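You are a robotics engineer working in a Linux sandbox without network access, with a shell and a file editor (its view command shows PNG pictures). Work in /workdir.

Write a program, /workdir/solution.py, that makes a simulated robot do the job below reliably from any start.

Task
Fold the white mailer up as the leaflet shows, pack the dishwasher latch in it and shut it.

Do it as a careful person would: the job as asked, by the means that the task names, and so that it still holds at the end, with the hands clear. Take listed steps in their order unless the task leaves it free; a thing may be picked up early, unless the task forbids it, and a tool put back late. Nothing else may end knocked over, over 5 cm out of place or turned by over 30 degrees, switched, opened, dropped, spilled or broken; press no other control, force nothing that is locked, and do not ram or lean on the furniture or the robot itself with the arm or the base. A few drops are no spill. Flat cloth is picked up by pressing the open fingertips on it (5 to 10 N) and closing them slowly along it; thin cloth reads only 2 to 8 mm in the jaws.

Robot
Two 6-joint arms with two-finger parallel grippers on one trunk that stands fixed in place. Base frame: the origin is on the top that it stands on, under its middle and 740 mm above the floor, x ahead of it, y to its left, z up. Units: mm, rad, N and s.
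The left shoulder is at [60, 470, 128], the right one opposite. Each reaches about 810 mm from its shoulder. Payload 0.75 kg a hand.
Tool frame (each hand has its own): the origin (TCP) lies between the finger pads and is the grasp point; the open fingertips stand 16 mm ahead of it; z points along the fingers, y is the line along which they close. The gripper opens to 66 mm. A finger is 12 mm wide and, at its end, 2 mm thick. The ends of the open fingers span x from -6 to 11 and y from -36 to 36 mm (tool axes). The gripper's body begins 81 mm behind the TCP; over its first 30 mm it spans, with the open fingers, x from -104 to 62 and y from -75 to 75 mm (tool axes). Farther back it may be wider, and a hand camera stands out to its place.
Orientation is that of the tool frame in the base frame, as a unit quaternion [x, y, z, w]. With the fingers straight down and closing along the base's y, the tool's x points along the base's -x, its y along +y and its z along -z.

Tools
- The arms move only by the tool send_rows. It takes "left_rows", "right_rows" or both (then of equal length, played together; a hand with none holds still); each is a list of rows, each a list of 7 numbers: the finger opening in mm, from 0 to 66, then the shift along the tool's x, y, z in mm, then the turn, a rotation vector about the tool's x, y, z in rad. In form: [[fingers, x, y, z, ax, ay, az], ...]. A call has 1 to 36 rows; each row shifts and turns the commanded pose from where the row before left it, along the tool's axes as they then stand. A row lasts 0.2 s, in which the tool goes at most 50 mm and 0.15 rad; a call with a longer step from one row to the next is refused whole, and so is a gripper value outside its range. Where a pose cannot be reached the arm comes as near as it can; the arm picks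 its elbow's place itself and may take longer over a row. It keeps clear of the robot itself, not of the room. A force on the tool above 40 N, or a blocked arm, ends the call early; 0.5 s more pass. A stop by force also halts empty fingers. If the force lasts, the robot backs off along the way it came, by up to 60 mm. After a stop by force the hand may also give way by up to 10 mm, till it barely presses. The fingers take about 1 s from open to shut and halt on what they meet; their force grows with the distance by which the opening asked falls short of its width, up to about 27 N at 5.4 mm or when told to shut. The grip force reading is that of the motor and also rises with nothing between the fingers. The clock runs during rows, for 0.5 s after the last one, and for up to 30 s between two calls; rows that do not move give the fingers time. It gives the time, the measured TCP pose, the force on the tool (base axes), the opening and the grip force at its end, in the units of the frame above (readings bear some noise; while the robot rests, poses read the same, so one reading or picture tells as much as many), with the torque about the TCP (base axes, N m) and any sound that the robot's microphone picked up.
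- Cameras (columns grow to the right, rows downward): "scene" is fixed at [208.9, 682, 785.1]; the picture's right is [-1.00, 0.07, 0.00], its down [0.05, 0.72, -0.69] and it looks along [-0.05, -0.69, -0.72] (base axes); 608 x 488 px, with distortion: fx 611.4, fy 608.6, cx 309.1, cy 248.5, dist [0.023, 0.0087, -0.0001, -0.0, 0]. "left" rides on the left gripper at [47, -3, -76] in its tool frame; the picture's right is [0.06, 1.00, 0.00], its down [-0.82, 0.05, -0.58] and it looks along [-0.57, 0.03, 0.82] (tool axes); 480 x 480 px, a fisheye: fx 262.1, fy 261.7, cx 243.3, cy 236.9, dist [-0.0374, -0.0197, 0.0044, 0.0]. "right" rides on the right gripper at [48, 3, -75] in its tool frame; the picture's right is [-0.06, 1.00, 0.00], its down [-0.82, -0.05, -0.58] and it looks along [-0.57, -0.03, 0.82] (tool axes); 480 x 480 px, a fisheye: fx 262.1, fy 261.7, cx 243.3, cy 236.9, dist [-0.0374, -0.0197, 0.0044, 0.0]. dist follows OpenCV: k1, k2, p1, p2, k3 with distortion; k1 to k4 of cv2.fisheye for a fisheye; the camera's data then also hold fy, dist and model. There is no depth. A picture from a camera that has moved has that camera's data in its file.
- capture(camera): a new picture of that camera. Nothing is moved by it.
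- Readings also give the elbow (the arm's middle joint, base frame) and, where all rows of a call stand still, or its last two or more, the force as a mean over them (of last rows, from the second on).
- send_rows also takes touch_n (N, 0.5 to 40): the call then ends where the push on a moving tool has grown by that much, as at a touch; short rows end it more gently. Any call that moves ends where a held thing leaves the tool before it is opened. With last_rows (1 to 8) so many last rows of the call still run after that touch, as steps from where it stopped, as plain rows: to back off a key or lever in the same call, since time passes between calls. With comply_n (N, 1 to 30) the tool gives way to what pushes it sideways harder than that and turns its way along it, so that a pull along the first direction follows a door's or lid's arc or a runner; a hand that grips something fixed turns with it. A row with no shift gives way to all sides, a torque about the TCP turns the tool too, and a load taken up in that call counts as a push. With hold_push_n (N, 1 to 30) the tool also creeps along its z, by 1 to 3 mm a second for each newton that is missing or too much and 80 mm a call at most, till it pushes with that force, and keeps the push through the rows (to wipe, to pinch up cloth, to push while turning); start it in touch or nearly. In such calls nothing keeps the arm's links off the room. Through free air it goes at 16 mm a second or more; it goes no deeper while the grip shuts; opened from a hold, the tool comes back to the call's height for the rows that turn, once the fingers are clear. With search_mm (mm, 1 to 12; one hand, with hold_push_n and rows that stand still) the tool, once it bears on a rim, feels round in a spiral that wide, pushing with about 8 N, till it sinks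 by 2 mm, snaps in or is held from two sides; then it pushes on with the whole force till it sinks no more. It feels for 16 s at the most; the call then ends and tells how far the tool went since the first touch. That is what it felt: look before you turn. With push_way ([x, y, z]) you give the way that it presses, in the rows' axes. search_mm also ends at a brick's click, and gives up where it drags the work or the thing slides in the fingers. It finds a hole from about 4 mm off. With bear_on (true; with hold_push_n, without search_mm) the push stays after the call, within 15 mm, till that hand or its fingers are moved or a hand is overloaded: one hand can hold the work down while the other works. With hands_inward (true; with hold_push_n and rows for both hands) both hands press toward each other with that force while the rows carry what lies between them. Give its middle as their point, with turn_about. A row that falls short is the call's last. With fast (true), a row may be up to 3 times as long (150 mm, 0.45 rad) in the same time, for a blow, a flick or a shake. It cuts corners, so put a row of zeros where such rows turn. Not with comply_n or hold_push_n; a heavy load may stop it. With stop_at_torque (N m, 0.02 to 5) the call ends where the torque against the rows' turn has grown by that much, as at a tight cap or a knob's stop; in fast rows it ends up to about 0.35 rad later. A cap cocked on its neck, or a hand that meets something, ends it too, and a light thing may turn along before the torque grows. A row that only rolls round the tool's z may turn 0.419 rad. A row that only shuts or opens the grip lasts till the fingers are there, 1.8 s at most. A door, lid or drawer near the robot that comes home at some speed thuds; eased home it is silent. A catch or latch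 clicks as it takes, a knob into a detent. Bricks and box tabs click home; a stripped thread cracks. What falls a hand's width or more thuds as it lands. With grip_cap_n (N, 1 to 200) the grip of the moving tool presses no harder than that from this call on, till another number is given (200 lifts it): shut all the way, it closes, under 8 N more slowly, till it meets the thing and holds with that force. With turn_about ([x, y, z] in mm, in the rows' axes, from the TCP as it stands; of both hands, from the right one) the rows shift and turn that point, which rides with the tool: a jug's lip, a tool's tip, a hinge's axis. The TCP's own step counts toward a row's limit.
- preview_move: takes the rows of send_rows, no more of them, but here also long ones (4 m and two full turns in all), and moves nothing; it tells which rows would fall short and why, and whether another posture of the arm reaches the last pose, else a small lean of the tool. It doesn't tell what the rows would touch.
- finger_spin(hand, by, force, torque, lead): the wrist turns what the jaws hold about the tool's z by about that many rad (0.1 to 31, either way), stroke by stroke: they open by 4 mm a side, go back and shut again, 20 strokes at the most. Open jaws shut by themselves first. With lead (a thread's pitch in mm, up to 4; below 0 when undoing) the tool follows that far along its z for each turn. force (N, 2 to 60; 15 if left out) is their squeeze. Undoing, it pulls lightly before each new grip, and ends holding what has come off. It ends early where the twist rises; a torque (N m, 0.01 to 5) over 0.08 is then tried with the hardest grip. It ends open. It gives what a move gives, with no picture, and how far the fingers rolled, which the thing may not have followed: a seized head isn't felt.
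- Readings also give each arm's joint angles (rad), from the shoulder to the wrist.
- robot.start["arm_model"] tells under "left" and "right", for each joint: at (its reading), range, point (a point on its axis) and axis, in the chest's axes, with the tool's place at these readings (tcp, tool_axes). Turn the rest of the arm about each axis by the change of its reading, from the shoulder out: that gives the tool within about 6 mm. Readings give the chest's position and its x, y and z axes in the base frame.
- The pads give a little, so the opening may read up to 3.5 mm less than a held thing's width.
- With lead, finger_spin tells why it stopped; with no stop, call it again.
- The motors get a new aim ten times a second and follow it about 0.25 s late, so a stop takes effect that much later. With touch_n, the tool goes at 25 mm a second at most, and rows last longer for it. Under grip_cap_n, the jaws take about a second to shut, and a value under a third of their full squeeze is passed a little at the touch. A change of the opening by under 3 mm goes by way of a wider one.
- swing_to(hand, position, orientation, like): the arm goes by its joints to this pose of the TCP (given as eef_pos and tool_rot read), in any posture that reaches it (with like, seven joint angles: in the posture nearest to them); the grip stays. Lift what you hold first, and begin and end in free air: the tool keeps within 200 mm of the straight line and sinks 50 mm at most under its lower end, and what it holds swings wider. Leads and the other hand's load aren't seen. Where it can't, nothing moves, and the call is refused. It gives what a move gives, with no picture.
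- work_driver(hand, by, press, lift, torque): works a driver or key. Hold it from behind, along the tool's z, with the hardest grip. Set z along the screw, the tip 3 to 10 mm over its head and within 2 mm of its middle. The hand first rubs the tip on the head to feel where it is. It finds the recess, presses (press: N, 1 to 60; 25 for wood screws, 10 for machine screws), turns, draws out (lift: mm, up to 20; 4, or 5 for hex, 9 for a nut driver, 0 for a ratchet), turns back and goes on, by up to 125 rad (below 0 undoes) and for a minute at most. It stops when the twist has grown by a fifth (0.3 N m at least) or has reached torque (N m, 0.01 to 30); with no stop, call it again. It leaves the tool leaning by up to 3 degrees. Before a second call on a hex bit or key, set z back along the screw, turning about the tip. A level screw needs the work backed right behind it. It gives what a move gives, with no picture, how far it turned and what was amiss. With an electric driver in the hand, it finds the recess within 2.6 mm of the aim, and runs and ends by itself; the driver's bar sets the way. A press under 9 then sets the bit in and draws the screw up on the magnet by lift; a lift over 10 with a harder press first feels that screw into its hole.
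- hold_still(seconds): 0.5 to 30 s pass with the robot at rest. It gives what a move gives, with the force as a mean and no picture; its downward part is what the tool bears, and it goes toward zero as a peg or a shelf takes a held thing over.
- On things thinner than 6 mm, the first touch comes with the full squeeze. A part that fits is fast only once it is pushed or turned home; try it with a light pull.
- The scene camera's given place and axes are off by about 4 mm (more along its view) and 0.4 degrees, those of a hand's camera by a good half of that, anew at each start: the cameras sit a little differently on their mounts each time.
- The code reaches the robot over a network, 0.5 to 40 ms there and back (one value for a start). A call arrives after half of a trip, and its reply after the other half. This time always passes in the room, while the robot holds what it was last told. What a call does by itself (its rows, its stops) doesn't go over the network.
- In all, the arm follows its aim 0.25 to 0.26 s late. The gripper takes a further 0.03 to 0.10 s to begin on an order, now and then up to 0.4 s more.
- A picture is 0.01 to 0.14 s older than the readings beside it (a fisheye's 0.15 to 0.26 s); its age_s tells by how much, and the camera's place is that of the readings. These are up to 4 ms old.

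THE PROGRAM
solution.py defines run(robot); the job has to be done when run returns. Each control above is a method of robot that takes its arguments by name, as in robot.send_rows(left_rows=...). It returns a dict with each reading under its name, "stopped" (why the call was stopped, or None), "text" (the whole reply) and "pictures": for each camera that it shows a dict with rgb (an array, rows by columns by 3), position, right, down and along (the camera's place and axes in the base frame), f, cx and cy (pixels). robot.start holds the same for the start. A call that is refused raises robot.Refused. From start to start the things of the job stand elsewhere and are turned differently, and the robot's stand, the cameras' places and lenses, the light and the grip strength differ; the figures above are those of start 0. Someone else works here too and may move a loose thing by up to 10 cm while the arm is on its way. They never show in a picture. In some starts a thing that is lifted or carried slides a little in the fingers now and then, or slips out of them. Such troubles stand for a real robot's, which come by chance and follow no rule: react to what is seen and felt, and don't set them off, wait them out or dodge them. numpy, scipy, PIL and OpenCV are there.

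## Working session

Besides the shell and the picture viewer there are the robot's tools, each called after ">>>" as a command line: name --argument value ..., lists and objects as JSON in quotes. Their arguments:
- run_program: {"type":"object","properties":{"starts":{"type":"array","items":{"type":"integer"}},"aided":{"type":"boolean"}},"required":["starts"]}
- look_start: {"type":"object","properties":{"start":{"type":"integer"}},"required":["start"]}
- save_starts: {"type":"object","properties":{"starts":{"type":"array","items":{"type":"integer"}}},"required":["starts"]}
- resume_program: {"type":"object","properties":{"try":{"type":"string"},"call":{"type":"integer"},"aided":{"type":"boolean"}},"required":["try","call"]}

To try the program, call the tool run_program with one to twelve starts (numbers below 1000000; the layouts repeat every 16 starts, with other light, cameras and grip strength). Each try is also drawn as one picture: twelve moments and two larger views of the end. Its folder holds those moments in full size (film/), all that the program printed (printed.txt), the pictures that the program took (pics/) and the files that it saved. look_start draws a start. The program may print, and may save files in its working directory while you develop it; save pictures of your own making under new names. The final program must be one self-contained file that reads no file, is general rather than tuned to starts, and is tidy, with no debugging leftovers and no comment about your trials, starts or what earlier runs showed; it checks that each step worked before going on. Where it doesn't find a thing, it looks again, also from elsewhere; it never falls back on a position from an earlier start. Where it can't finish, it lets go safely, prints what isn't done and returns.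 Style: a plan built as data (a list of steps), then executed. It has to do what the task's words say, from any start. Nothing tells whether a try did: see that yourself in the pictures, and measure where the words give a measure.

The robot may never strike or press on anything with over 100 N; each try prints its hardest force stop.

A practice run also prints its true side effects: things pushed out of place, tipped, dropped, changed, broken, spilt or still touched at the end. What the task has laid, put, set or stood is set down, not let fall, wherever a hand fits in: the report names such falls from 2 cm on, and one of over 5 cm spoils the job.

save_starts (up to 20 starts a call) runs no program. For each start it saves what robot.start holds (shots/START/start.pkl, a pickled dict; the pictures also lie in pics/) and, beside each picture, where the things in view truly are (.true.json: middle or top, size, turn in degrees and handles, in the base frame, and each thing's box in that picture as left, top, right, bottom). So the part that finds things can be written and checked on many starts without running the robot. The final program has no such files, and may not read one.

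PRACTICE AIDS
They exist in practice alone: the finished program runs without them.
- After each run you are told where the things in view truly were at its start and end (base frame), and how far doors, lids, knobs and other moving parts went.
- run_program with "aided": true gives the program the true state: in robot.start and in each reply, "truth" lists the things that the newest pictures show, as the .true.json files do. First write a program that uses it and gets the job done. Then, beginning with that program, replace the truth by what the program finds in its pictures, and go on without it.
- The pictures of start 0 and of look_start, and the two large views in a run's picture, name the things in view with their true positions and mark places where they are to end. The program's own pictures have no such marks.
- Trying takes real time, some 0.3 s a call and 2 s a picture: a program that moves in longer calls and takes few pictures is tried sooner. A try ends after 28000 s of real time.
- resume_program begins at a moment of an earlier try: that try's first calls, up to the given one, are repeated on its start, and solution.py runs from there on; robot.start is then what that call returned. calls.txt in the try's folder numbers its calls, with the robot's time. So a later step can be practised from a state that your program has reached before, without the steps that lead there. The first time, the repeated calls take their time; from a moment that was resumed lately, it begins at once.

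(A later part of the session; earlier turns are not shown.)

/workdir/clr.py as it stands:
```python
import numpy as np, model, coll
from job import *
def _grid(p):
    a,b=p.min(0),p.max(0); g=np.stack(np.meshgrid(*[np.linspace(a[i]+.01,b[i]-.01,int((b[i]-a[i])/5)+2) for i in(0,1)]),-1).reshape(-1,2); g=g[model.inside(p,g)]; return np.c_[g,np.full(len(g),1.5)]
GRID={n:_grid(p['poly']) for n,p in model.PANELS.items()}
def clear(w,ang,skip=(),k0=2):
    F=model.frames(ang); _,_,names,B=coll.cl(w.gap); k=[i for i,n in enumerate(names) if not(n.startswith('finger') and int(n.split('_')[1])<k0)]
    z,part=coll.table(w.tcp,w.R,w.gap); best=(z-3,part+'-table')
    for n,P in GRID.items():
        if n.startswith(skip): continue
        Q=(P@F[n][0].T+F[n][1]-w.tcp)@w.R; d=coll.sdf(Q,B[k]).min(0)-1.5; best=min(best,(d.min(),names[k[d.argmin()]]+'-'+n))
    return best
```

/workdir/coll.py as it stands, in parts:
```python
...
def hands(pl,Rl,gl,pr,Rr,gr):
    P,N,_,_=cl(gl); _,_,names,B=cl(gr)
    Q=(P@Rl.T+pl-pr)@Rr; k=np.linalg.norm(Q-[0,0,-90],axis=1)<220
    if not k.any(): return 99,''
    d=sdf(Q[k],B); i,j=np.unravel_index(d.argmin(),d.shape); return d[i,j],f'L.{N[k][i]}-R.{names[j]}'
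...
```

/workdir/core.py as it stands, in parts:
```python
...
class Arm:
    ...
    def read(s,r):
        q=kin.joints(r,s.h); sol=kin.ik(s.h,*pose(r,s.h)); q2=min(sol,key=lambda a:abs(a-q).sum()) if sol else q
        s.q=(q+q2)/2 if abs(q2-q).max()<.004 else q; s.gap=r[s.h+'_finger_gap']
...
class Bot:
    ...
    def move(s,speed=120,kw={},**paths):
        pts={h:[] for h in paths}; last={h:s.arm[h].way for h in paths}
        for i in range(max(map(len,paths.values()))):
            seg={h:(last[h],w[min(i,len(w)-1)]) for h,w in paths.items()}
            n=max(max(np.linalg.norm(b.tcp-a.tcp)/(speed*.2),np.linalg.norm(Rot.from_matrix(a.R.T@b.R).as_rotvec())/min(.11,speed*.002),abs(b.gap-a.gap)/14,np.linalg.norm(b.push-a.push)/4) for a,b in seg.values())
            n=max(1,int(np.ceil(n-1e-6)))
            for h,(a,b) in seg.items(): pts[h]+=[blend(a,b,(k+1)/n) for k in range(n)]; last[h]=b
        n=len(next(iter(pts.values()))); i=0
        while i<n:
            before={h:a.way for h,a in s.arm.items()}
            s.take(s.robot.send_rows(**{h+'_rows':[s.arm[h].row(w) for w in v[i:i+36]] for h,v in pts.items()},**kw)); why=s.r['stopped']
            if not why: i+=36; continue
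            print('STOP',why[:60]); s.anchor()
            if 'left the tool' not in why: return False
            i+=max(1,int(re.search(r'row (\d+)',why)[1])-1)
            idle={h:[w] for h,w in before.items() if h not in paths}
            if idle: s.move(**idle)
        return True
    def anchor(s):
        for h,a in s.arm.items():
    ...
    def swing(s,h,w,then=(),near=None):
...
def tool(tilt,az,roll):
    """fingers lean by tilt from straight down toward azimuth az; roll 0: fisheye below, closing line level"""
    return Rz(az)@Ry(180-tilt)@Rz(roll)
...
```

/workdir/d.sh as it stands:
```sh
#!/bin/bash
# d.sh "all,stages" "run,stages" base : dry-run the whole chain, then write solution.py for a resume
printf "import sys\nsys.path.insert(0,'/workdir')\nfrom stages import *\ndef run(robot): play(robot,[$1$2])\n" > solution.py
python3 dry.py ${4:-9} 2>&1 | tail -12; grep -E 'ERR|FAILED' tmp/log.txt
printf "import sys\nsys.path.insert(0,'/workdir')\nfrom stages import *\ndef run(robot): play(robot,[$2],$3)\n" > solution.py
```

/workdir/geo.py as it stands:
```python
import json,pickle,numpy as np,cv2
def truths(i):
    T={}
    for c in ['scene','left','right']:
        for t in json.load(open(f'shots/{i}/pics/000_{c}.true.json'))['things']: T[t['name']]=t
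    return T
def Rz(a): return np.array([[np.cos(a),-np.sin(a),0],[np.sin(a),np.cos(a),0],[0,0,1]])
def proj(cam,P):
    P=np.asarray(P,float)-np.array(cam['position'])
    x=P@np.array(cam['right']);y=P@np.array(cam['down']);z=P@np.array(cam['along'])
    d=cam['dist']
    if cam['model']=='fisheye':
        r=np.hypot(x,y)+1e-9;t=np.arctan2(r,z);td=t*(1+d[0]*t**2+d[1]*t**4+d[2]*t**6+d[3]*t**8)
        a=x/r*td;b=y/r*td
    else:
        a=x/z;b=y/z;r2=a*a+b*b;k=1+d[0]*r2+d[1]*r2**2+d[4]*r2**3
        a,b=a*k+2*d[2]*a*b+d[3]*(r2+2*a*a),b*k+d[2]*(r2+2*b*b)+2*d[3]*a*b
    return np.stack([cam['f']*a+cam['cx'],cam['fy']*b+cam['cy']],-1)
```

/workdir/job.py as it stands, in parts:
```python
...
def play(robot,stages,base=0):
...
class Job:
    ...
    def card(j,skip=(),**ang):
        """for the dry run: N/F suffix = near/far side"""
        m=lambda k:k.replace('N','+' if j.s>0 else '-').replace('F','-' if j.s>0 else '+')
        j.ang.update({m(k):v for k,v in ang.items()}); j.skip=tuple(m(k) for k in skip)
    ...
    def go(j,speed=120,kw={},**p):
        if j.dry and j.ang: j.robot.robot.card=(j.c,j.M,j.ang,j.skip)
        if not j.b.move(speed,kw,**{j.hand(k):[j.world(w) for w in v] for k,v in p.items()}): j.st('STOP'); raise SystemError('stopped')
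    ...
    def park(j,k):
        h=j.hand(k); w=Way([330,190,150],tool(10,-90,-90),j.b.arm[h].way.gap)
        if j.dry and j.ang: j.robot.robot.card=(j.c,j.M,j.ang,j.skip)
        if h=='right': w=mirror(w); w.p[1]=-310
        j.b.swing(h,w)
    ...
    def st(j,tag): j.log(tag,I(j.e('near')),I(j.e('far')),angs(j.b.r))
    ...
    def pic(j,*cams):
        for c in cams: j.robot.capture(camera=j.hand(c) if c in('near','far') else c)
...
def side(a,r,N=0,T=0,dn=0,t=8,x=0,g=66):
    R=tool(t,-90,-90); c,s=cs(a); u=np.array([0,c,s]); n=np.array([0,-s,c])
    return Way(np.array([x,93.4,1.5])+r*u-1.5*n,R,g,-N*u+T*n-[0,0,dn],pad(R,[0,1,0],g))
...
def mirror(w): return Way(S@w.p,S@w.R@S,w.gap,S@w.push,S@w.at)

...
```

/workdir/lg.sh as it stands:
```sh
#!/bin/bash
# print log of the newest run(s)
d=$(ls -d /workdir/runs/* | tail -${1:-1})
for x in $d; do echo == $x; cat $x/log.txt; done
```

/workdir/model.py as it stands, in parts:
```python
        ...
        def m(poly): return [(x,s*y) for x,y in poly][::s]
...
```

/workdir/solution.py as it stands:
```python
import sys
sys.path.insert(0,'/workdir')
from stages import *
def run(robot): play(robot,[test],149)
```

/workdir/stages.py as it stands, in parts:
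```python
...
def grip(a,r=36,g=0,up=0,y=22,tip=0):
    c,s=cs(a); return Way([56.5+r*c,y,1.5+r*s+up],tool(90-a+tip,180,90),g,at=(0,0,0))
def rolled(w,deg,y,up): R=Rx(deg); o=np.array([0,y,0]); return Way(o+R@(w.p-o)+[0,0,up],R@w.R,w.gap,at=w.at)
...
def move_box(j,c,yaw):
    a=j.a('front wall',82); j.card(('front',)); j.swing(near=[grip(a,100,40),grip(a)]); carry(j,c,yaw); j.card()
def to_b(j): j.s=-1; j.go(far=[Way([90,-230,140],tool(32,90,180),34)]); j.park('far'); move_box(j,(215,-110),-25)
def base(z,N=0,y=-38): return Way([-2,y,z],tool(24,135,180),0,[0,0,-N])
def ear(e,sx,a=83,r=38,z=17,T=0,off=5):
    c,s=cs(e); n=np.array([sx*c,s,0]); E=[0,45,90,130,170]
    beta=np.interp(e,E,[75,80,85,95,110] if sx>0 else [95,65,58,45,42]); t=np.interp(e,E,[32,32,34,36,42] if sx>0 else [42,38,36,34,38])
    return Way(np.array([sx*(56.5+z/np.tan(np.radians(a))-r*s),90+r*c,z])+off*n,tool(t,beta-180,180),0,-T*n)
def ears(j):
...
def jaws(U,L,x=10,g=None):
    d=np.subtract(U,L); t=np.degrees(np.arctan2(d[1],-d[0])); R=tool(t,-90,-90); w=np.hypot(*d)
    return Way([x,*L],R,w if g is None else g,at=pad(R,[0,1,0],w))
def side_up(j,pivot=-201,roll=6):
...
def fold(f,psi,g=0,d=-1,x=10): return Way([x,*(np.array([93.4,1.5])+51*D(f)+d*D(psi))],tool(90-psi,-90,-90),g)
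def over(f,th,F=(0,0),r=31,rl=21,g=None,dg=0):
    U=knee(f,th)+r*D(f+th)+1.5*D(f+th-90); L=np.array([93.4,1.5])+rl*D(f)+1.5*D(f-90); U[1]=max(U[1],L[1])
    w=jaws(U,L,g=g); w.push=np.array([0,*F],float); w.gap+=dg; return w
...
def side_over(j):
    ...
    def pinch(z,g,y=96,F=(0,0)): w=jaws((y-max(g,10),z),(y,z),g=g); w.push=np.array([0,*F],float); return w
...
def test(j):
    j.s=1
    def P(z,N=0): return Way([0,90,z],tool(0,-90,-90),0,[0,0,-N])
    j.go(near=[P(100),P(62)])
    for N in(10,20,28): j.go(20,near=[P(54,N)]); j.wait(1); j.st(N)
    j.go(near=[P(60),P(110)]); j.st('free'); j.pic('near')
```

>>> resume_program --try "055_start9" --call 149 --aided true

```text
start 9: the program ran to its end; ended at 333 s after 12 calls; force stops 0; side effects: none; picture: runs/056_start9/film.png
truly, at the start (base frame, mm): white mailer middle [239.0, -42.0, 2.0], turned 101.0 degrees; dishwasher latch middle [283.0, 200.0, 12.0], turned 150.0 degrees; white mailer inside top [235.0, -43.0, 3.0], turned 101.0 degrees; white mailer left front ear middle [340.0, -138.0, 2.0], turned to -0.0 degrees (shut 90.0, open 0.0); white mailer left outer wall middle [262.0, -159.0, 2.0], turned to -0.0 degrees (shut 90.0, open 0.0); white mailer front wall middle [319.0, -26.0, 2.0], turned to 0.0 degrees (shut 90.0, open 0.0); white mailer left wall top middle [268.0, -187.0, 2.0], turned to 0.0 degrees (shut 90.0, open 0.0); white mailer left inner wall middle [273.0, -215.0, 2.0], turned to 0.0 degrees (shut 90.0, open 0.0); white mailer left back ear middle [182.0, -170.0, 2.0], turned to 0.0 degrees (shut 90.0, open 0.0); white mailer right front ear middle [295.0, 86.0, 2.0], turned to -0.0 degrees (shut 90.0, open 0.0); white mailer back wall middle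 [158.0, -58.0, 2.0], turned to -0.0 degrees (shut 90.0, open 0.0); white mailer right inner wall middle [204.0, 131.0, 2.0], turned to 0.0 degrees (shut 90.0, open 0.0); white mailer right wall top middle [209.0, 103.0, 2.0], turned to 0.0 degrees (shut 90.0, open 0.0); white mailer right outer wall middle [215.0, 75.0, 2.0], turned to -0.0 degrees (shut 90.0, open 0.0); white mailer left lid wing middle [98.0, -173.0, 2.0], turned to 0.0 degrees (shut 90.0, open 0.0); white mailer lid middle [79.0, -74.0, 2.0], turned to -0.0 degrees (shut 90.0, open 0.0)
truly, at the end (base frame, mm): white mailer middle [215.0, -109.0, 2.0], turned 66.0 degrees; dishwasher latch middle [283.0, 200.0, 12.0], turned 150.0 degrees; white mailer inside top [212.0, -108.0, 3.0], turned 66.0 degrees; white mailer right lid wing middle [197.0, 9.0, 109.0], turned to 1.4 degrees (shut 90.0, open 0.0); white mailer right wall top middle [252.0, -27.0, 53.0], turned to 88.2 degrees (shut 90.0, open 0.0); white mailer lid middle [156.0, -83.0, 107.0], turned to 0.8 degrees (shut 90.0, open 0.0); white mailer left lid wing middle [116.0, -175.0, 109.0], turned to 4.4 degrees (shut 90.0, open 0.0); white mailer right inner wall middle [251.0, -30.0, 28.0], turned to 91.4 degrees (shut 90.0, open 0.0); white mailer right outer wall middle [253.0, -24.0, 27.0], turned to 89.4 degrees (shut 90.0, open 0.0); white mailer right front ear middle [283.0, -41.0, 28.0], turned to 89.4 degrees (shut 90.0, open 0.0); white mailer front wall middle [269.0, -133.0, 27.0], turned to 84.2 degrees (shut 90.0, open 0.0); white mailer right back ear middle [221.0, -13.0, 28.0], turned to 89.4 degrees (shut 90.0, open 0.0); white mailer back wall middle [162.0, -85.0, 27.0], turned to 84.8 degrees (shut 90.0,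 open 0.0); white mailer left front ear middle [223.0, -238.0, 26.0], turned to -0.8 degrees (shut 90.0, open 0.0); white mailer tuck flap middle [151.0, -80.0, 184.0], turned to 0.1 degrees (shut 90.0, open 0.0); white mailer left back ear middle [113.0, -189.0, 25.0], turned to -5.7 degrees (shut 90.0, open 0.0)
truly, parts that move: white mailer left front ear turns from 90 (shut) to 0 (open) degrees: -0 at the start, -0.8 to -0 on the way, -0.8 at the end; white mailer left outer wall turns from 90 (shut) to 0 (open) degrees: -0 at the start, -0 to 1 on the way, 1 at the end; white mailer front wall turns from 90 (shut) to 0 (open) degrees: 0 at the start, 0 to 84.6 on the way, 84.2 at the end; white mailer left wall top turns from 90 (shut) to 0 (open) degrees: 0 at the start, 0 to 1.3 on the way, 1.2 at the end; white mailer left inner wall turns from 90 (shut) to 0 (open) degrees: 0 at the start, 0 to 0 on the way, 0 at the end; white mailer left back ear turns from 90 (shut) to 0 (open) degrees: 0 at the start, -5.7 to 0 on the way, -5.7 at the end; white mailer right front ear turns from 90 (shut) to 0 (open) degrees: -0 at the start, -0 to 94.2 on the way, 89.4 at the end; white mailer back wall turns from 90 (shut) to 0 (open) degrees: -0 at the start, -0 to 85.7 on the way, 84.8 at the end
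ODD 323.9 ['heard: click, click']
```

```bash
cd /workdir; ./lg.sh | cut -c1-140 | tail -9
```

```text
== /workdir/runs/056_start9
-- test after call 152
10 [-2 -1 -1] [0 0 -0] (216,-111) y-24 BW=85 FW=84 LBE=-6 LLW=4 RBE=90 RFE=90 RIW=97 ROW=90 RWT=82
20 [-2 -0 -1] [0 0 -0] (216,-111) y-24 BW=85 FW=84 LBE=-6 LLW=4 RBE=90 RFE=90 RIW=95 ROW=90 RWT=84
28 [-2 0 -2] [0 -0 -0] (216,-111) y-24 BW=85 FW=84 LBE=-6 LLW=4 RBE=89 RFE=89 RIW=92 ROW=90 RWT=88
free [-1 -1 -0] [0 0 0] (215,-109) y-24 BW=85 FW=84 LBE=-6 LLW=4 RBE=89 RFE=89 RIW=91 ROW=89 RWT=88
-- end after call 161
```

```bash
cd /workdir; ls runs | tail -3; sed -n '/^def side_up/,$p' stages.py; cat runs/056_start9/calls.txt | tail -12
```

```text
054_start9
055_start9
056_start9
def side_up(j,pivot=-201,roll=6):
    a=j.a('front wall',80); g=lambda a=a,**k: mirror(grip(a,**k)); j.card(('front','outerN','topN','innerN'))
    j.swing(far=[g(r=100,g=40),g()],near=[side(15,150,t=40),side(5,70,t=50),side(90,42,t=55),jaws((84,22),(95,22))])
    j.go(far=[g(g=40)],near=[side(3,125,t=50)]); j.go(far=[g()]); j.go(40,far=[rolled(g(88),roll,pivot,2)]); j.st('lifted')
    j.go(60,near=[side(5,75,t=50)]); j.go(40,far=[g(88)]); j.st('down'); j.go(far=[g(85,g=40),g(85,r=85,g=40)])
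    j.swing(far=[base(90),base(4)]); j.go(far=[base(20)]); j.go(30,far=[base(4,25)]); j.st('hold')
    if j.a('near outer wall')<2: return False
    j.go(60,near=[side(20,62,0,1,t=50),fold(27,40,36)]); j.st('raised'); j.go(near=[fold(27,40)]); j.st('grasp')
    j.go(60,near=[fold(22,65)]); j.st(65); j.go(60,near=[fold(14,90),fold(8,113)]); j.st('crease'); j.pic('near'); j.wait(8)
    j.go(60,near=[fold(20,108),fold(40,104),fold(55,108)]); j.st('up'); j.go(60,near=[fold(35,96)]); j.go(near=[fold(28,88,36)]); j.st('open'); j.go(near=[fold(28,88,36,d=85)]); j.st('rel')
def D(a): return np.array(cs(a))
def knee(f,th): return np.array([93.4,1.5])+51*D(f)+6.7*D(f+min(th,100))
def fold(f,psi,g=0,d=-1,x=10): return Way([x,*(np.array([93.4,1.5])+51*D(f)+d*D(psi))],tool(90-psi,-90,-90),g)
def over(f,th,F=(0,0),r=31,rl=21,g=None,dg=0):
    U=knee(f,th)+r*D(f+th)+1.5*D(f+th-90); L=np.array([93.4,1.5])+rl*D(f)+1.5*D(f-90); U[1]=max(U[1],L[1])
    w=jaws(U,L,g=g); w.push=np.array([0,*F],float); w.gap+=dg; return w
def lower(y,z,t=50,g=66,x=10): R=tool(t,-90,-90); return Way([x,y,z],R,g,at=pad(R,[0,1,0],g))
def side_over(j):
    j.card(('front','outerN','topN','innerN'))
    j.go(near=[lower(200,75),lower(155,12)],far=[base(4,25)]); j.see(); j.go(60,near=[side(14,43,t=50,x=10)]); j.st('under')
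    j.go(60,near=[side(a,42,T=4,t=50,x=10) for a in (30,45,60,75,88)]); j.st(87)
    j.go(40,near=[over(86,64,(-5,0),rl=40,g=46)]); j.st(64)
    j.go(40,near=[over(85,82,(-3,-4),rl=35,g=46)]); j.st(82)
    j.go(40,near=[over(84,98,(-1,-8),g=46)]); j.st(98)
    j.go(40,near=[over(84,120,(-1,-9))]); j.st(120); j.pic('near')
    def pinch(z,g,y=96,F=(0,0)): w=jaws((y-max(g,10),z),(y,z),g=g); w.push=np.array([0,*F],float); return w
    j.go(40,near=[pinch(21,27,F=(-4,-7))]); j.st(145); j.go(40,near=[pinch(9,27,F=(-4,-8))]); j.st(162)
    j.go(40,near=[pinch(9,0,94,F=(-3,-3))]); j.wait(2); j.st(180); j.log(j.b.r.get(j.hand('near')+'_finger_gap'))
    j.go(40,near=[pinch(10,24,102)]); j.st('open'); j.go(near=[pinch(110,24,102)]); j.go(far=[base(10),base(90)]); j.st('free'); j.pic('near','scene')
def side_p(j): j.s=1; return side_up(j)
def over_p(j): j.s=1; return side_over(j)
def test(j):
    j.s=1
    def P(z,N=0): return Way([0,90,z],tool(0,-90,-90),0,[0,0,-N])
    j.go(near=[P(100),P(62)])
    for N in(10,20,28): j.go(20,near=[P(54,N)]); j.wait(1); j.st(N)
    j.go(near=[P(60),P(110)]); j.st('free'); j.pic('near')
150 320.0 s capture
151 320.8 s swing_to
152 321.5 s swing_to
153 322.8 s send_rows
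154 323.9 s send_rows
155 325.5 s hold_still
156 326.6 s send_rows
157 328.1 s hold_still
158 329.0 s send_rows
159 330.6 s hold_still
160 333.1 s send_rows
161 333.1 s capture
```

```bash
cd /workdir; python3 - <<'E'
from geo import *
import pickle
for i in range(16):
    T=truths(i); m=T['white mailer']; l=T.get('dishwasher latch'); r=pickle.load(open(f'shots/{i}/start.pkl','rb'))
    sc=r['pictures']['scene']
    print(i,[round(v) for v in m['centre'][:2]],round(m['yaw']-90),'latch',l and ([round(v) for v in l['centre'][:2]],round(l['yaw'])),'L',[round(v) for v in r['left_eef_pos']],'R',[round(v) for v in r['right_eef_pos']],'cam',[round(v) for v in sc['position']],[k for k in T if 'mailer' not in k and 'latch' not in k])
E
cat t5.py | head -20
```

```text
0 [142, -12] -6 latch ([146, 270], -144) L [374, 399, 248] R [288, 13, 206] cam [209, 682, 785] []
1 [165, -120] 11 latch ([149, 223], -95) L [349, 41, 203] R [295, -195, 282] cam [652, -719, 1025] []
2 [227, 16] 27 latch ([97, 273], -6) L [335, 383, 326] R [350, -30, 202] cam [343, -679, 655] []
3 [184, -114] -12 latch ([182, 199], 51) L [346, 65, 204] R [306, -177, 247] cam [795, -852, 733] []
4 [128, 219] -215 latch ([124, -192], 49) L [357, 384, 257] R [395, -469, 202] cam [-1310, -1128, 1424] []
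5 [137, -112] -13 latch ([57, 242], -146) L [338, 99, 204] R [335, -249, 248] cam [743, 368, 1073] []
6 [151, -111] 21 latch ([170, 201], -95) L [348, 56, 203] R [456, -360, 205] cam [769, -771, 1500] []
7 [196, -85] -24 latch ([11, 198], -119) L [342, 86, 239] R [298, -191, 292] cam [703, -555, 582] []
8 [117, -155] -9 latch ([155, 166], -10) L [394, 470, 202] R [263, -376, 308] cam [908, 703, 979] []
9 [239, -42] 11 latch ([283, 200], 150) L [318, 156, 258] R [333, -112, 205] cam [1133, 1513, 1318] []
10 [192, -127] -7 latch ([75, 308], 117) L [339, 97, 231] R [342, -240, 228] cam [432, -586, 761] []
11 [200, -152] -33 latch ([194, 173], -146) L [348, 52, 203] R [414, -402, 245] cam [918, -914, 1320] []
12 [130, -202] 12 latch ([60, 148], 100) L [287, -10, 202] R [260, -359, 271] cam [305, -627, 778] []
13 [202, -15] 35 latch ([105, 213], -47) L [369, 302, 254] R [348, -43, 203] cam [638, 699, 1074] []
14 [275, -146] -8 latch ([162, 182], -111) L [347, 58, 203] R [295, -195, 298] cam [644, -612, 606] []
15 [192, -152] 14 latch ([102, 274], 56) L [346, 66, 236] R [312, -278, 244] cam [376, -641, 725] []
from geo import *
import model,sys
P=[float(a) for a in sys.argv[1:4]]; ims=[]
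for i in range(16):
    s=pickle.load(open(f'shots/{i}/start.pkl','rb')); cam=s['pictures']['scene']; k=2.5
    X,Y=np.meshgrid(np.arange(450,-250,-k),np.arange(400,-470,-k),indexing='ij')
    uv=proj(cam,np.stack([X,Y,0*X],-1)).astype(np.float32)
    o=cv2.remap(cam['rgb'][...,::-1].copy(),uv[...,0],uv[...,1],cv2.INTER_CUBIC)
    for p in model.PANELS.values():
        q=p['poly']@Rz(np.radians(P[2]))[:2,:2].T+P[:2]; cv2.polylines(o,[np.stack([(400-q[:,1])/k,(450-q[:,0])/k],1).astype(np.int32)],True,(255,0,0),1)
    cv2.putText(o,f"{i}",(3,14),0,.5,(0,255,255),1); ims.append(o)
cv2.imwrite('tmp/a.png',np.vstack([np.hstack(ims[i:i+4]) for i in range(0,16,4)]))
```

```bash
cd /workdir; python3 - <<'E'
s=open('stages.py').read()
s=s.replace("j.go(near=[pinch(110,24,102)]); j.go(far=[base(10),base(90)]); j.st('free'); j.pic('near','scene')",
"j.go(near=[pinch(72,24,102),seat(72),seat(60)]); j.go(20,near=[seat(54,22)]); j.st('seated'); j.card(outerN=90,topN=90,innerN=90,fearN=90,bearN=90)\n    j.go(near=[seat(60),seat(110)],far=[base(10),base(90)]); j.st('free')")
s=s.replace("def side_over(j):","def seat(z,N=0): return Way([0,90,z],tool(0,-90,-90),0,[0,0,-N])\ndef side_over(j):")
a=s.index("def test(j)")
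s=s[:a]+'''def to_c(j): j.s=-1; j.park('far'); move_box(j,(222,-5),25)
def ears_m(j): j.s=-1; return ears(j)
def side_m(j): j.s=-1; return side_up(j,-95,7)
def over_m(j): j.s=-1; return side_over(j)
'''
open('stages.py','w').write(s)
E
./d.sh "to_edge,front_up,to_a,back_up,back_over,to_b,ears_p,side_p,over_p," "to_c,ears_m,side_m,over_m" 161
```

```text
  File "/workdir/job.py", line 38, in go
    if not j.b.move(speed,kw,**{j.hand(k):[j.world(w) for w in v] for k,v in p.items()}): j.st('STOP'); raise SystemError('stopped')
           ~~~~~~~~^^^^^^^^^^^^^^^^^^^^^^^^^^^^^^^^^^^^^^^^^^^^^^^^^^^^^^^^^^^^^^^^^^^^^
  File "/workdir/core.py", line 72, in move
    s.take(s.robot.send_rows(**{h+'_rows':[s.arm[h].row(w) for w in v[i:i+36]] for h,v in pts.items()},**kw)); why=s.r['stopped']
                                           ~~~~~~~~~~~~^^^
  File "/workdir/core.py", line 34, in row
    q=s.solve(w.tcp,w.R,s.des); sag,band=sag_band(s.h,q)
  File "/workdir/core.py", line 31, in solve
    if not sol: raise ValueError(f'{s.h} cannot reach {p}')
                ^^^^^^^^^^^^^^^^^^^^^^^^^^^^^^^^^^^^^^^^^^^
ValueError: left cannot reach [262.9  44.   48.1]
```

```bash
cd /workdir; cat > t7.sh <<'E'
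#!/bin/bash
# t7.sh "stages" : dry run, short output
printf "import sys\nsys.path.insert(0,'/workdir')\nfrom stages import *\ndef run(robot): play(robot,[$1])\n" > solution.py
python3 dry.py 9 2>&1 | grep -E "^(call|swing|dry|Val|cmd|Sys)|stages.py" | grep -vE "back_over|ears_p|side_p|over_p" | cut -c1-200; grep -E 'ERR|FAILED' tmp/log.txt
E
chmod +x t7.sh; ./t7.sh "to_edge,front_up,to_a,back_up,back_over,to_b,ears_p,side_p,over_p,to_c,ears_m,side_m,over_m"; tail -3 tmp/log.txt | cut -c1-80
```

```text
call 119 to_c R.rail-wing- -9
swing 122 ears_m hands near -14 L.rail-R.wrist
call 123 ears_m L.finger1_7-outer+ 3; L.finger1_6-top+ 1; L.finger1_6-inner+ 1
call 123 ears_m hands near -16 L.rail-R.eye
call 124 ears_m L.finger1_8-outer+ -4; L.finger1_8-top+ -5; L.finger1_8-inner+ -5; L.finger1_7-fear+ 2
call 124 ears_m hands near 6 L.rail-R.finger-1_4
call 125 ears_m L.finger1_7-SWING fear+ 2; L.finger1_8-SWING outer+ -4; L.finger1_8-SWING top+ -5; L.finger1_8-SWING inner+ -5
swing 125 ears_m hands near 10 L.rail-R.finger-1_3
call 126 ears_m L.finger1_7-fear+ 2; L.finger1_8-outer+ -4; L.finger1_8-top+ -5; L.finger1_8-inner+ -5
call 127 ears_m L.finger1_7-fear+ 2; L.finger1_8-outer+ -4; L.finger1_8-top+ -5; L.finger1_8-inner+ -5
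call 128 ears_m L.finger1_7-fear+ 2; L.finger1_8-outer+ -4; L.finger1_8-top+ -5; L.finger1_8-inner+ -5
call 129 ears_m L.finger1_7-fear+ 2; L.finger1_8-outer+ -4; L.finger1_8-top+ -5; L.finger1_8-inner+ -5
call 130 ears_m L.finger1_7-fear+ 2; L.finger1_8-outer+ -4; L.finger1_8-top+ -5; L.finger1_8-inner+ -5
call 131 ears_m L.finger1_7-SWING fear+ 2; L.finger1_8-SWING outer+ -4; L.finger1_8-SWING top+ -5; L.finger1_8-SWING inner+ -5
call 132 ears_m L.finger1_7-fear+ 2; L.finger1_8-outer+ -4; L.finger1_8-top+ -5; L.finger1_8-inner+ -5
call 133 ears_m L.finger1_7-fear+ 2; L.finger1_8-outer+ -4; L.finger1_8-top+ -5; L.finger1_8-inner+ -5
call 134 ears_m L.finger1_7-fear+ 2; L.finger1_8-outer+ -4; L.finger1_8-top+ -5; L.finger1_8-inner+ -5; R.finger1_5-fear- -2; R.rail-front 4
call 135 ears_m L.finger1_7-fear+ 2; L.finger1_8-outer+ -4; L.finger1_8-top+ -5; L.finger1_8-inner+ -5; R.finger1_4-fear- 2
call 136 ears_m L.finger1_7-fear+ 2; L.finger1_8-outer+ -4; L.finger1_8-top+ -5; L.finger1_8-inner+ -5
call 137 ears_m L.finger1_7-fear+ 2; L.finger1_8-outer+ -4; L.finger1_8-top+ -5; L.finger1_8-inner+ -5
call 138 ears_m L.finger1_7-fear+ 2; L.finger1_8-outer+ -4; L.finger1_8-top+ -5; L.finger1_8-inner+ -5
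call 139 ears_m L.finger1_8-outer+ 3; L.finger1_7-top+ -2; L.finger1_7-inner+ -2
  File "/workdir/stages.py", line 108, in side_m
  File "/workdir/stages.py", line 76, in side_up
ValueError: left cannot reach [262.9  44.   48.1]
nudged [3 1 -1] [-2 -4 -7] (239,-42) y11 
free [2 2 -1] [-2 2 7] (239,-42) y11 
-- side_m after call 162
```

```bash
cd /workdir; cat > t8.py <<'E'
from stages import *
from clr import clear
import coll, itertools
near=[ear(e,sx) for sx in(1,-1) for e in(0,45,90,120,140,160)]+[side(5,75,t=50),fold(27,40),fold(14,90),fold(8,113),fold(55,108),fold(28,88,36),fold(28,88,36,d=85),side(88,42,t=50,x=10),over(84,98,g=46),over(84,120),jaws((69,21),(96,21)),jaws((69,9),(96,9)),seat(54),seat(72)]
ang={'front':83,'back':83,'fear-':90,'bear-':90,'outer-':90,'top-':90,'inner-':90}
out=[]
for x,y,t,az,roll in itertools.product((-10,0,10,20),(-35,-25,-15,-5),(15,22,30),(90,110,130,150),(180,)):
    w=Way([x,y,4],tool(t,az,roll),0); c=clear(w,ang,('base','outer+','top+','inner+','fear+','bear+'))
    if c[0]<3: continue
    h=min((*coll.hands(n.tcp,n.R,n.gap,w.tcp,w.R,0),i) for i,n in enumerate(near))
    out.append((min(c[0]*1.5,h[0]),x,y,t,az,roll,round(c[0]),c[1],round(h[0]),h[1:]))
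for o in sorted(out)[::-1][:14]: print(o[1:])
E
time python3 t8.py
```

```text
(20, -15, 30, 90, 180, 7, 'rail-wing-', 9, ('L.rail-R.eye', 23))
(20, -35, 22, 90, 180, 4, 'finger1_8-inner-', 14, ('L.rail-R.eye', 23))
(20, -25, 22, 90, 180, 9, 'rail-wing-', 5, ('L.rail-R.eye', 23))
(20, -35, 15, 90, 180, 10, 'rail-wing-', 4, ('L.rail-R.eye', 23))
(0, -15, 30, 110, 180, 4, 'rail-lid', 3, ('L.rail-R.eye', 23))
(10, -35, 15, 130, 180, 6, 'finger-1_8-inner-', 3, ('L.rail-R.eye', 23))
(0, -35, 15, 130, 180, 6, 'finger-1_8-inner-', 2, ('L.rail-R.eye', 23))
(10, -25, 22, 110, 180, 7, 'finger-1_8-inner-', 2, ('L.rail-R.eye', 23))
(20, -35, 15, 110, 180, 5, 'finger1_7-front', 1, ('L.rail-R.eye', 23))
(10, -35, 15, 110, 180, 6, 'rail-lid', 0, ('L.rail-R.eye', 23))
(0, -25, 22, 130, 180, 6, 'finger-1_8-inner-', 0, ('L.rail-R.eye', 23))
(20, -5, 30, 90, 180, 7, 'block-top-', 0, ('L.rail-R.eye', 22))
(-10, -25, 22, 130, 180, 6, 'finger-1_8-inner-', -1, ('L.rail-R.eye', 23))
(20, -15, 22, 90, 180, 9, 'rail-lid', -3, ('L.rail-R.eye', 23))
real	0m10.655s
user	0m8.946s
sys	0m1.755s
```

```bash
cd /workdir; python3 - <<'E'
s=open('stages.py').read()
s=s.replace("def base(z,N=0,y=-38): return Way([-2,y,z],tool(24,135,180),0,[0,0,-N])","def base(z,N=0): return Way([21,-22,z],tool(27,93,180),0,[0,0,-N])")
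s=s.replace("def seat(z,N=0): return Way([0,90,z],tool(0,-90,-90),0,[0,0,-N])","def seat(z,N=0,g=0,x=10): return Way([x,90,z],tool(0,-90,-90),g,[0,0,-N])")
s=s.replace("def to_c(j): j.s=-1; j.park('far'); move_box(j,(222,-5),25)",
'''def to_c(j):
    j.s=1; j.park('far'); j.card(('outerN','topN','innerN','fearN')); H=lambda z,g=0: seat(z,g=g,x=16)
    j.go(near=[H(80,34),H(24,34)]); j.go(near=[H(24)]); j.go(40,near=[H(31)]); j.st('lifted')
    j.c,j.M=np.array([222,-5,0.]),Rz(25); j.go(80,near=[H(31)]); j.go(30,near=[H(24)]); j.go(near=[H(24,34),H(100,34)]); j.st('carried'); j.card()''')
a=s.index("def side_up"); b=s.index("    j.swing(far=[base(90),base(4)])")
s=s[:a]+'''def side_up(j,second=False):
    a=j.a('front wall',80); j.card(('outerN','topN','innerN')+(('outerF','topF','innerF','fearF') if second else('front',)))
    if second: g=lambda a=0,r=36,g=0: mirror(seat(r-12,g=g,x=16)); pivot,roll=-95,8
    else: g=lambda a=a,**k: mirror(grip(a,**k)); pivot,roll=-201,6
    j.swing(far=[g(r=100,g=40),g()],near=[side(15,150,t=40),side(5,70,t=50),side(90,42,t=55),jaws((84,22),(95,22))])
    j.go(far=[g(g=40)],near=[side(3,125,t=50)]); j.go(far=[g()]); j.go(40,far=[rolled(g(88),roll,pivot,2)]); j.st('lifted')
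    j.go(60,near=[side(5,75,t=50)]); j.go(40,far=[g(88)]); j.st('down'); j.go(far=[g(85,g=40),g(85,r=100,g=40)]); j.card(('outerN','topN','innerN'))
'''+s[b:]
s=s.replace("side_up(j,-95,7)","side_up(j,True)").replace("j.card(('front','outerN','topN','innerN'))\n    j.go(near=[lower","j.card(('outerN','topN','innerN'))\n    j.go(near=[lower")
open('stages.py','w').write(s)
E
sed -i 's/back_over|ears_p|side_p|over_p/back_over/' t7.sh;  ./t7.sh "to_edge,front_up,to_a,back_up,back_over,to_b,ears_p,side_p,over_p,to_c,ears_m,side_m,over_m"
```

```text
call 69 ears_p L.eye-wing+ 5
call 71 ears_p L.finger-1_4-fear+ -1; L.rail-front 1
call 72 ears_p L.finger-1_4-fear+ 3
call 94 side_p L.finger-1_8-fear+ 1
call 106 over_p hands near 10 L.rail-R.eye
call 107 over_p hands near 11 L.rail-R.eye
call 108 over_p L.finger-1_3-fear+ -3
call 109 over_p L.finger-1_3-fear+ 2
  File "/workdir/stages.py", line 112, in ears_m
  File "/workdir/stages.py", line 56, in ears
ValueError: left cannot reach [231.7  23.8 110. ]
```

```bash
cd /workdir; python3 - <<'E'
s=open('t8.py').read()
s=s.replace("(-10,0,10,20),(-35,-25,-15,-5),(15,22,30),(90,110,130,150),(180,)","(-5,5,12,20),(-35,-25,-15),(20,25,30,35),(80,95,110,125),(150,165,180,195,210)")
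s=s.replace("w=Way([x,y,4],tool(t,az,roll),0); c=","w=Way([x,y,4],tool(t,az,roll),0)\n    m=min(marg(w,(215,-110),-25),marg(w,(222,-5),-25),marg(w,(222,5),-25))\n    if m<.2: continue\n    c=")
s=s.replace("out=[]","def marg(w,c,yaw):\n    M=Rz(yaw); S_=kin.ik('right',np.r_[c,0]+M@w.tcp,M@w.R)\n    return max([min((q-kin.LIM[:,0]).min(),(kin.LIM[:,1]-q).min(),abs(q[4])) for q in S_],default=-1)\nout=[]")
s=s.replace("round(h[0]),h[1:])","round(h[0]),h[1:],round(m,2))")
open('t8.py','w').write(s)
E
time python3 t8.py | head -10
```

```text
(-5, -35, 25, 125, 210, 4, 'finger1_9-inner-', 9, ('L.rail-R.eye', 23), np.float64(0.37))
(5, -35, 25, 125, 210, 4, 'finger1_9-inner-', 10, ('L.rail-R.eye', 23), np.float64(0.38))
(12, -25, 25, 110, 195, 7, 'finger1_9-front', 6, ('L.rail-R.eye', 23), np.float64(0.2))
(20, -25, 25, 110, 210, 4, 'finger1_9-top-', 5, ('L.rail-R.eye', 23), np.float64(0.22))
(12, -25, 25, 110, 210, 4, 'finger1_9-inner-', 5, ('L.rail-R.eye', 23), np.float64(0.2))
(5, -25, 25, 110, 180, 3, 'finger-1_8-inner-', 5, ('L.rail-R.eye', 23), np.float64(0.37))
(12, -25, 30, 110, 195, 3, 'finger-1_9-top-', 14, ('L.rail-R.eye', 23), np.float64(0.31))
(5, -25, 30, 110, 195, 3, 'finger-1_9-inner-', 14, ('L.rail-R.eye', 23), np.float64(0.3))
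(12, -25, 25, 110, 180, 4, 'finger-1_8-inner-', 4, ('L.rail-R.eye', 23), np.float64(0.38))
(5, -15, 30, 110, 180, 4, 'finger-1_9-inner-', 4, ('L.rail-R.eye', 23), np.float64(0.31))
real	0m16.354s
user	0m14.671s
sys	0m1.876s
```

```bash
cd /workdir; sed -i 's/,jaws((69,21),(96,21)),jaws((69,9),(96,9)),seat(54),seat(72)//; s/(-5,5,12,20),(-35,-25,-15),(20,25,30,35),(80,95,110,125),(150,165,180,195,210)/(0,6,12),(-25,-15,-5),(20,25,30),(110,118,126),(170,180,195,210)/' t8.py; python3 t8.py | head -6
```

```text
(0, -25, 25, 126, 210, 8, 'rail-front', 16, ('L.rail-R.eye', 11), np.float64(0.37))
(6, -25, 25, 118, 210, 8, 'rail-front', 20, ('L.rail-R.eye', 16), np.float64(0.3))
(12, -25, 20, 110, 180, 8, 'finger1_8-front', 12, ('L.rail-R.eye', 16), np.float64(0.35))
(0, -15, 25, 126, 170, 8, 'finger-1_9-inner-', 11, ('L.rail-R.rail', 16), np.float64(0.52))
(6, -25, 20, 118, 180, 8, 'finger-1_8-inner-', 11, ('L.rail-R.eye', 16), np.float64(0.52))
(0, -25, 25, 118, 195, 8, 'finger-1_8-top-', 18, ('L.rail-R.eye', 16), np.float64(0.41))
```

```bash
cd /workdir; python3 - <<'E'
s=open('stages.py').read()
s=s.replace("Way([21,-22,z],tool(27,93,180),0,[0,0,-N])","Way([3,-25-max(z-30,0)*.3,z],tool(25,118,195),0,[0,0,-N])")
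s=s.replace("j.st(120); j.pic('near')","j.st(120); j.go(far=[base(10),base(30),base(100)])")
s=s.replace("j.go(near=[seat(60),seat(110)],far=[base(10),base(90)])","j.go(near=[seat(60),seat(90)])")
open('stages.py','w').write(s)
E
./t7.sh "to_edge,front_up,to_a,back_up,back_over,to_b,ears_p,side_p,over_p,to_c,ears_m,side_m,over_m"
```

```text
call 69 ears_p L.eye-wing+ 5
call 71 ears_p L.finger-1_4-fear+ -1; L.rail-front 1
call 72 ears_p L.finger-1_4-fear+ 3
call 94 side_p L.finger-1_8-fear+ 1
call 109 over_p L.finger-1_3-fear+ -3
call 110 over_p L.finger-1_3-fear+ 2
call 124 ears_m L.finger1_9-top+ 2; L.finger1_9-inner+ 2
call 125 ears_m L.finger1_9-SWING top+ 2; L.finger1_9-SWING inner+ 2
call 126 ears_m L.finger1_9-top+ 2; L.finger1_9-inner+ 2
call 127 ears_m L.finger1_9-top+ 2; L.finger1_9-inner+ 2
call 128 ears_m L.finger1_9-top+ 2; L.finger1_9-inner+ 2
call 129 ears_m L.finger1_9-top+ 2; L.finger1_9-inner+ 2
call 130 ears_m L.finger1_9-SWING top+ 2; L.finger1_9-SWING inner+ 2
call 131 ears_m L.finger1_9-top+ 2; L.finger1_9-inner+ 2
call 132 ears_m L.finger1_9-top+ 2; L.finger1_9-inner+ 2
call 133 ears_m L.finger1_9-top+ 2; L.finger1_9-inner+ 2; R.finger1_5-fear- -2; R.rail-front 4
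call 134 ears_m L.finger1_9-top+ 2; L.finger1_9-inner+ 2; R.finger1_4-fear- 2
call 135 ears_m L.finger1_9-top+ 2; L.finger1_9-inner+ 2
call 136 ears_m L.finger1_9-top+ 2; L.finger1_9-inner+ 2
call 137 ears_m L.finger1_9-top+ 2; L.finger1_9-inner+ 2
call 152 side_m L.finger1_9-top+ 2; L.finger1_9-inner+ 2
call 153 side_m L.finger1_9-top+ 2; L.finger1_9-inner+ 2
call 154 side_m L.finger1_9-top+ 2; L.finger1_9-inner+ 2
call 155 side_m L.finger1_9-top+ 2; L.finger1_9-inner+ 2
call 156 side_m L.finger1_9-top+ 2; L.finger1_9-inner+ 2; R.finger1_8-fear- 3
call 157 side_m L.finger1_9-top+ 2; L.finger1_9-inner+ 2
call 158 side_m L.finger1_9-top+ 2; L.finger1_9-inner+ 2
call 159 side_m L.finger1_9-top+ 2; L.finger1_9-inner+ 2
call 160 side_m L.finger1_9-top+ 2; L.finger1_9-inner+ 2
call 161 over_m L.finger1_9-top+ 2; L.finger1_9-inner+ 2
call 162 over_m L.finger1_9-top+ 2; L.finger1_9-inner+ 2
call 163 over_m L.finger1_9-top+ 2; L.finger1_9-inner+ 2
call 164 over_m L.finger1_9-top+ 2; L.finger1_9-inner+ 2
call 165 over_m L.finger1_9-top+ 2; L.finger1_9-inner+ 2
call 166 over_m L.finger1_9-top+ 2; L.finger1_9-inner+ 2
call 167 over_m L.finger1_9-top+ 2; L.finger1_9-inner+ 2
call 171 over_m R.finger1_3-fear- -3
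call 172 over_m R.finger1_3-fear- 2
dry ok 175 calls
```

```bash
cd /workdir; sed -i 's/Way(\[3,-25-max/Way([3,-19-max/; s/for e in (105,120,135,150,160)\]); j.st(160); j.pic(.near.,.far.); j.wait(12)/for e in (105,120,135,150,157 if sx>0 else 150)]); j.wait(10)/' stages.py; grep -n "j.wait(10)" stages.py | cut -c1-150; sed -i 's/grep -vE "back_over"/grep -vE "back_over" | awk '"'"'{k=$0; sub(\/^[a-z]+ [0-9]+ \/,"",k); if(!(k in s)) print; s[k]=1}'"'"'/' t7.sh;  ./t7.sh "to_edge,front_up,to_a,back_up,back_over,to_b,ears_p,side_p,over_p,to_c,ears_m,side_m,over_m" | tail -8; ./d.sh "to_edge,front_up,to_a,back_up,back_over,to_b," "ears_p,side_p,over_p,to_c,ears_m,side_m,over_m" 77 | tail -1
```

```text
63:        j.go(60,near=[ear(e,sx,a,T=3) for e in (105,120,135,150,157 if sx>0 else 150)]); j.wait(10); j.st('held')
call 133 ears_m L.rail-front 5; R.finger1_5-fear- -2
call 134 ears_m L.rail-front 5; R.finger1_4-fear- 2
call 152 side_m L.rail-front 5
call 156 side_m L.rail-front 5; R.finger1_8-fear- 3
call 161 over_m L.rail-front 5
call 171 over_m R.finger1_3-fear- -3
call 172 over_m R.finger1_3-fear- 2
dry ok 175 calls
dry ok 175 calls
```

>>> resume_program --try "047_start9" --call 77 --aided true

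```text
start 9: the program ran to its end; ended at 305 s after 59 calls; force stops 0; side effects: mailer is still touched; mailer right side is still touched; mailer right inner is still touched; picture: runs/057_start9/film.png
truly, at the start (base frame, mm): white mailer middle [239.0, -42.0, 2.0], turned 101.0 degrees; dishwasher latch middle [283.0, 200.0, 12.0], turned 150.0 degrees; white mailer inside top [235.0, -43.0, 3.0], turned 101.0 degrees; white mailer left front ear middle [340.0, -138.0, 2.0], turned to -0.0 degrees (shut 90.0, open 0.0); white mailer left outer wall middle [262.0, -159.0, 2.0], turned to -0.0 degrees (shut 90.0, open 0.0); white mailer front wall middle [319.0, -26.0, 2.0], turned to 0.0 degrees (shut 90.0, open 0.0); white mailer left wall top middle [268.0, -187.0, 2.0], turned to 0.0 degrees (shut 90.0, open 0.0); white mailer left inner wall middle [273.0, -215.0, 2.0], turned to 0.0 degrees (shut 90.0, open 0.0); white mailer left back ear middle [182.0, -170.0, 2.0], turned to 0.0 degrees (shut 90.0, open 0.0); white mailer right front ear middle [295.0, 86.0, 2.0], turned to -0.0 degrees (shut 90.0, open 0.0); white mailer back wall middle [158.0, -58.0, 2.0], turned to -0.0 degrees (shut 90.0, open 0.0); white mailer right inner wall middle [204.0, 131.0, 2.0], turned to 0.0 degrees (shut 90.0, open 0.0); white mailer right wall top middle [209.0, 103.0, 2.0], turned to 0.0 degrees (shut 90.0, open 0.0); white mailer right outer wall middle [215.0, 75.0, 2.0], turned to -0.0 degrees (shut 90.0, open 0.0); white mailer left lid wing middle [98.0, -173.0, 2.0], turned to 0.0 degrees (shut 90.0, open 0.0); white mailer lid middle [79.0, -74.0, 2.0], turned to -0.0 degrees (shut 90.0, open 0.0)
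truly, at the end (base frame, mm): white mailer middle [215.0, -109.0, 2.0], turned 66.0 degrees; dishwasher latch middle [283.0, 200.0, 12.0], turned 150.0 degrees; white mailer inside top [211.0, -108.0, 3.0], turned 66.0 degrees; white mailer right wall top middle [254.0, -22.0, 53.0], turned to 75.5 degrees (shut 90.0, open 0.0); white mailer right inner wall middle [243.0, -46.0, 47.0], turned to 38.6 degrees (shut 90.0, open 0.0); white mailer right outer wall middle [254.0, -22.0, 27.0], turned to 83.1 degrees (shut 90.0, open 0.0); white mailer right front ear middle [284.0, -41.0, 29.0], turned to 88.1 degrees (shut 90.0, open 0.0); white mailer right back ear middle [220.0, -14.0, 28.0], turned to 91.3 degrees (shut 90.0, open 0.0); white mailer front wall middle [270.0, -134.0, 27.0], turned to 82.1 degrees (shut 90.0, open 0.0); white mailer back wall middle [161.0, -85.0, 27.0], turned to 83.3 degrees (shut 90.0, open 0.0); white mailer left outer wall middle [166.0, -218.0, 2.0], turned to 0.9 degrees (shut 90.0, open 0.0); white mailer right lid wing middle [195.0, 10.0, 108.0], turned to 2.9 degrees (shut 90.0, open 0.0); white mailer left back ear middle [112.0, -189.0, 25.0], turned to -5.7 degrees (shut 90.0, open 0.0); white mailer left wall top middle [155.0, -244.0, 2.0], turned to 1.2 degrees (shut 90.0, open 0.0); white mailer lid middle [153.0, -82.0, 107.0], turned to 1.0 degrees (shut 90.0, open 0.0); white mailer left lid wing middle [113.0, -174.0, 109.0], turned to 4.3 degrees (shut 90.0, open 0.0)
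truly, parts that move: white mailer left front ear turns from 90 (shut) to 0 (open) degrees: -0 at the start, -0.8 to -0 on the way, -0.8 at the end; white mailer left outer wall turns from 90 (shut) to 0 (open) degrees: -0 at the start, -0 to 2.4 on the way, 0.9 at the end; white mailer front wall turns from 90 (shut) to 0 (open) degrees: 0 at the start, 0 to 86.7 on the way, 82.1 at the end; white mailer left wall top turns from 90 (shut) to 0 (open) degrees: 0 at the start, 0 to 1.8 on the way, 1.2 at the end; white mailer left inner wall turns from 90 (shut) to 0 (open) degrees: 0 at the start, 0 to 1.3 on the way, 1.3 at the end; white mailer left back ear turns from 90 (shut) to 0 (open) degrees: 0 at the start, -5.7 to 0 on the way, -5.7 at the end; white mailer right front ear turns from 90 (shut) to 0 (open) degrees: -0 at the start, -0.7 to 155.1 on the way, 88.1 at the end; white mailer back wall turns from 90 (shut) to 0 (open) degrees: -0 at the start, -0 to 90.1 on the way, 83.3 at the end
STOP stopped in row 3 (left hand): the held thing left the tool;
```

```bash
cd /workdir; ./lg.sh | sed -E 's/ (LBE=-6|LLW=[0-9]|RLW=[0-9])//g' | cut -c1-135 | grep -E "^(--|rel|free|seated|180|120|crease|down|carried|lifted|[0-9.]+$|ERR|FAIL|STOP)"
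```

```text
-- ears_p after call 80
rel [1 -0 -1] [-3 -6 -0] (214,-109) y-24 BW=83 FW=76 RBE=-6 RFE=92
rel [0 0 -1] [-2 -5 0] (215,-108) y-24 BW=77 FW=77 RBE=92 RFE=74
free [-1 0 -0] [0 0 1] (215,-107) y-24 BW=85 FW=77 RFE=74
-- side_p after call 101
lifted [-1 0 -1] [-1 -0 -0] (214,-108) y-24 t8 BW=84 FW=82 LOW=2 LWT=2 RBE=91 RFE=74
down [1 0 -0] [1 0 1] (216,-106) y-24 t1 BW=83 FW=87 RBE=91 RFE=74 RIW=4 ROW=9 RWT=4
crease [1 -4 2] [-1 -7 -0] (215,-110) y-24 BW=82 FW=83 RBE=91 RFE=74 RIW=5 ROW=7 RWT=100
rel [-1 -0 -0] [-1 -6 0] (215,-109) y-24 BW=82 FW=81 RBE=91 RFE=78 ROW=19 RWT=58
-- over_p after call 125
ERR row 1 steps farther than a row can; nothing moved
```

```bash
cd /workdir; python3 - <<'E'
s=open('core.py').read()
s=s.replace("""            if idle: s.move(**idle)
        return True""","""            if idle: s.move(**idle)
            return s.move(speed,kw,**{h:v[min(i,n-1):] for h,v in pts.items()})
        return True""")
open('core.py','w').write(s)
E
sed -n '/    def move/,/    def swing/p' core.py; ./lg.sh | tail -7 | cut -c1-120; ./d.sh "to_edge,front_up,to_a,back_up,back_over,to_b,ears_p,side_p," "over_p,to_c,ears_m,side_m,over_m" 125 | tail -1
```

```text
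    def move(s,speed=120,kw={},**paths):
        pts={h:[] for h in paths}; last={h:s.arm[h].way for h in paths}
        for i in range(max(map(len,paths.values()))):
            seg={h:(last[h],w[min(i,len(w)-1)]) for h,w in paths.items()}
            n=max(max(np.linalg.norm(b.tcp-a.tcp)/(speed*.2),np.linalg.norm(Rot.from_matrix(a.R.T@b.R).as_rotvec())/min(.11,speed*.002),abs(b.gap-a.gap)/14,np.linalg.norm(b.push-a.push)/4) for a,b in seg.values())
            n=max(1,int(np.ceil(n-1e-6)))
            for h,(a,b) in seg.items(): pts[h]+=[blend(a,b,(k+1)/n) for k in range(n)]; last[h]=b
        n=len(next(iter(pts.values()))); i=0
        while i<n:
            before={h:a.way for h,a in s.arm.items()}
            s.take(s.robot.send_rows(**{h+'_rows':[s.arm[h].row(w) for w in v[i:i+36]] for h,v in pts.items()},**kw)); why=s.r['stopped']
            if not why: i+=36; continue
            print('STOP',why[:60]); s.anchor()
            if 'left the tool' not in why: return False
            i+=max(1,int(re.search(r'row (\d+)',why)[1])-1)
            idle={h:[w] for h,w in before.items() if h not in paths}
            if idle: s.move(**idle)
            return s.move(speed,kw,**{h:v[min(i,n-1):] for h,v in pts.items()})
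        return True
    def anchor(s):
        for h,a in s.arm.items():
            a.sync(); a.cmd=p,R=kin.fk(h,qc:=a.q-sag_band(h,a.q)[0])
            s.take(s.robot.swing_to(hand=h,position=p.tolist(),orientation=Rot.from_matrix(R).as_quat().tolist(),like=np.insert(qc,2,0).tolist()))
    def swing(s,h,w,then=(),near=None):
-- over_p after call 125
under [-0 -0 -0] [-2 -5 0] (215,-109) y-24 BW=82 FW=81 LLW=4 RBE=91 RFE=78 ROW=19 RWT=58
87 [3 2 -0] [-2 -5 -0] (215,-109) y-24 BW=82 FW=80 LLW=4 RBE=91 RFE=88 ROW=84 RWT=58
64 [2 -1 2] [-2 -5 -0] (215,-109) y-24 BW=82 FW=80 LLW=4 RBE=91 RFE=90 ROW=85 RWT=60
82 [1 1 -2] [-2 -5 0] (215,-109) y-24 BW=82 FW=80 LLW=4 RBE=91 RFE=90 RIW=4 ROW=82 RWT=83
98 [0 0 1] [-2 -5 0] (215,-109) y-24 BW=82 FW=80 LLW=4 RBE=91 RFE=88 RIW=20 ROW=81 RWT=81
ERR row 1 steps farther than a row can; nothing moved
dry ok 175 calls
```

```bash
cd /workdir; sed -i 's/            a.sync(); a.cmd=p,R=kin.fk(h,qc/            a.sync(); a.way.gap=a.g; a.cmd=p,R=kin.fk(h,qc/' core.py; cat > lf.sh <<'E'
#!/bin/bash
# filtered log of the newest run
./lg.sh | sed -E 's/ (LBE=-[0-9]|RBE=-[0-9]|LLW=[0-9]|RLW=[0-9]|LFE=-[0-9])\b//g' | cut -c1-${2:-150} | grep -E "^(--|ERR|FAIL|STOP|[0-9.]+$|${1:-.})"
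E
chmod +x lf.sh
```

```text
(no output)
```

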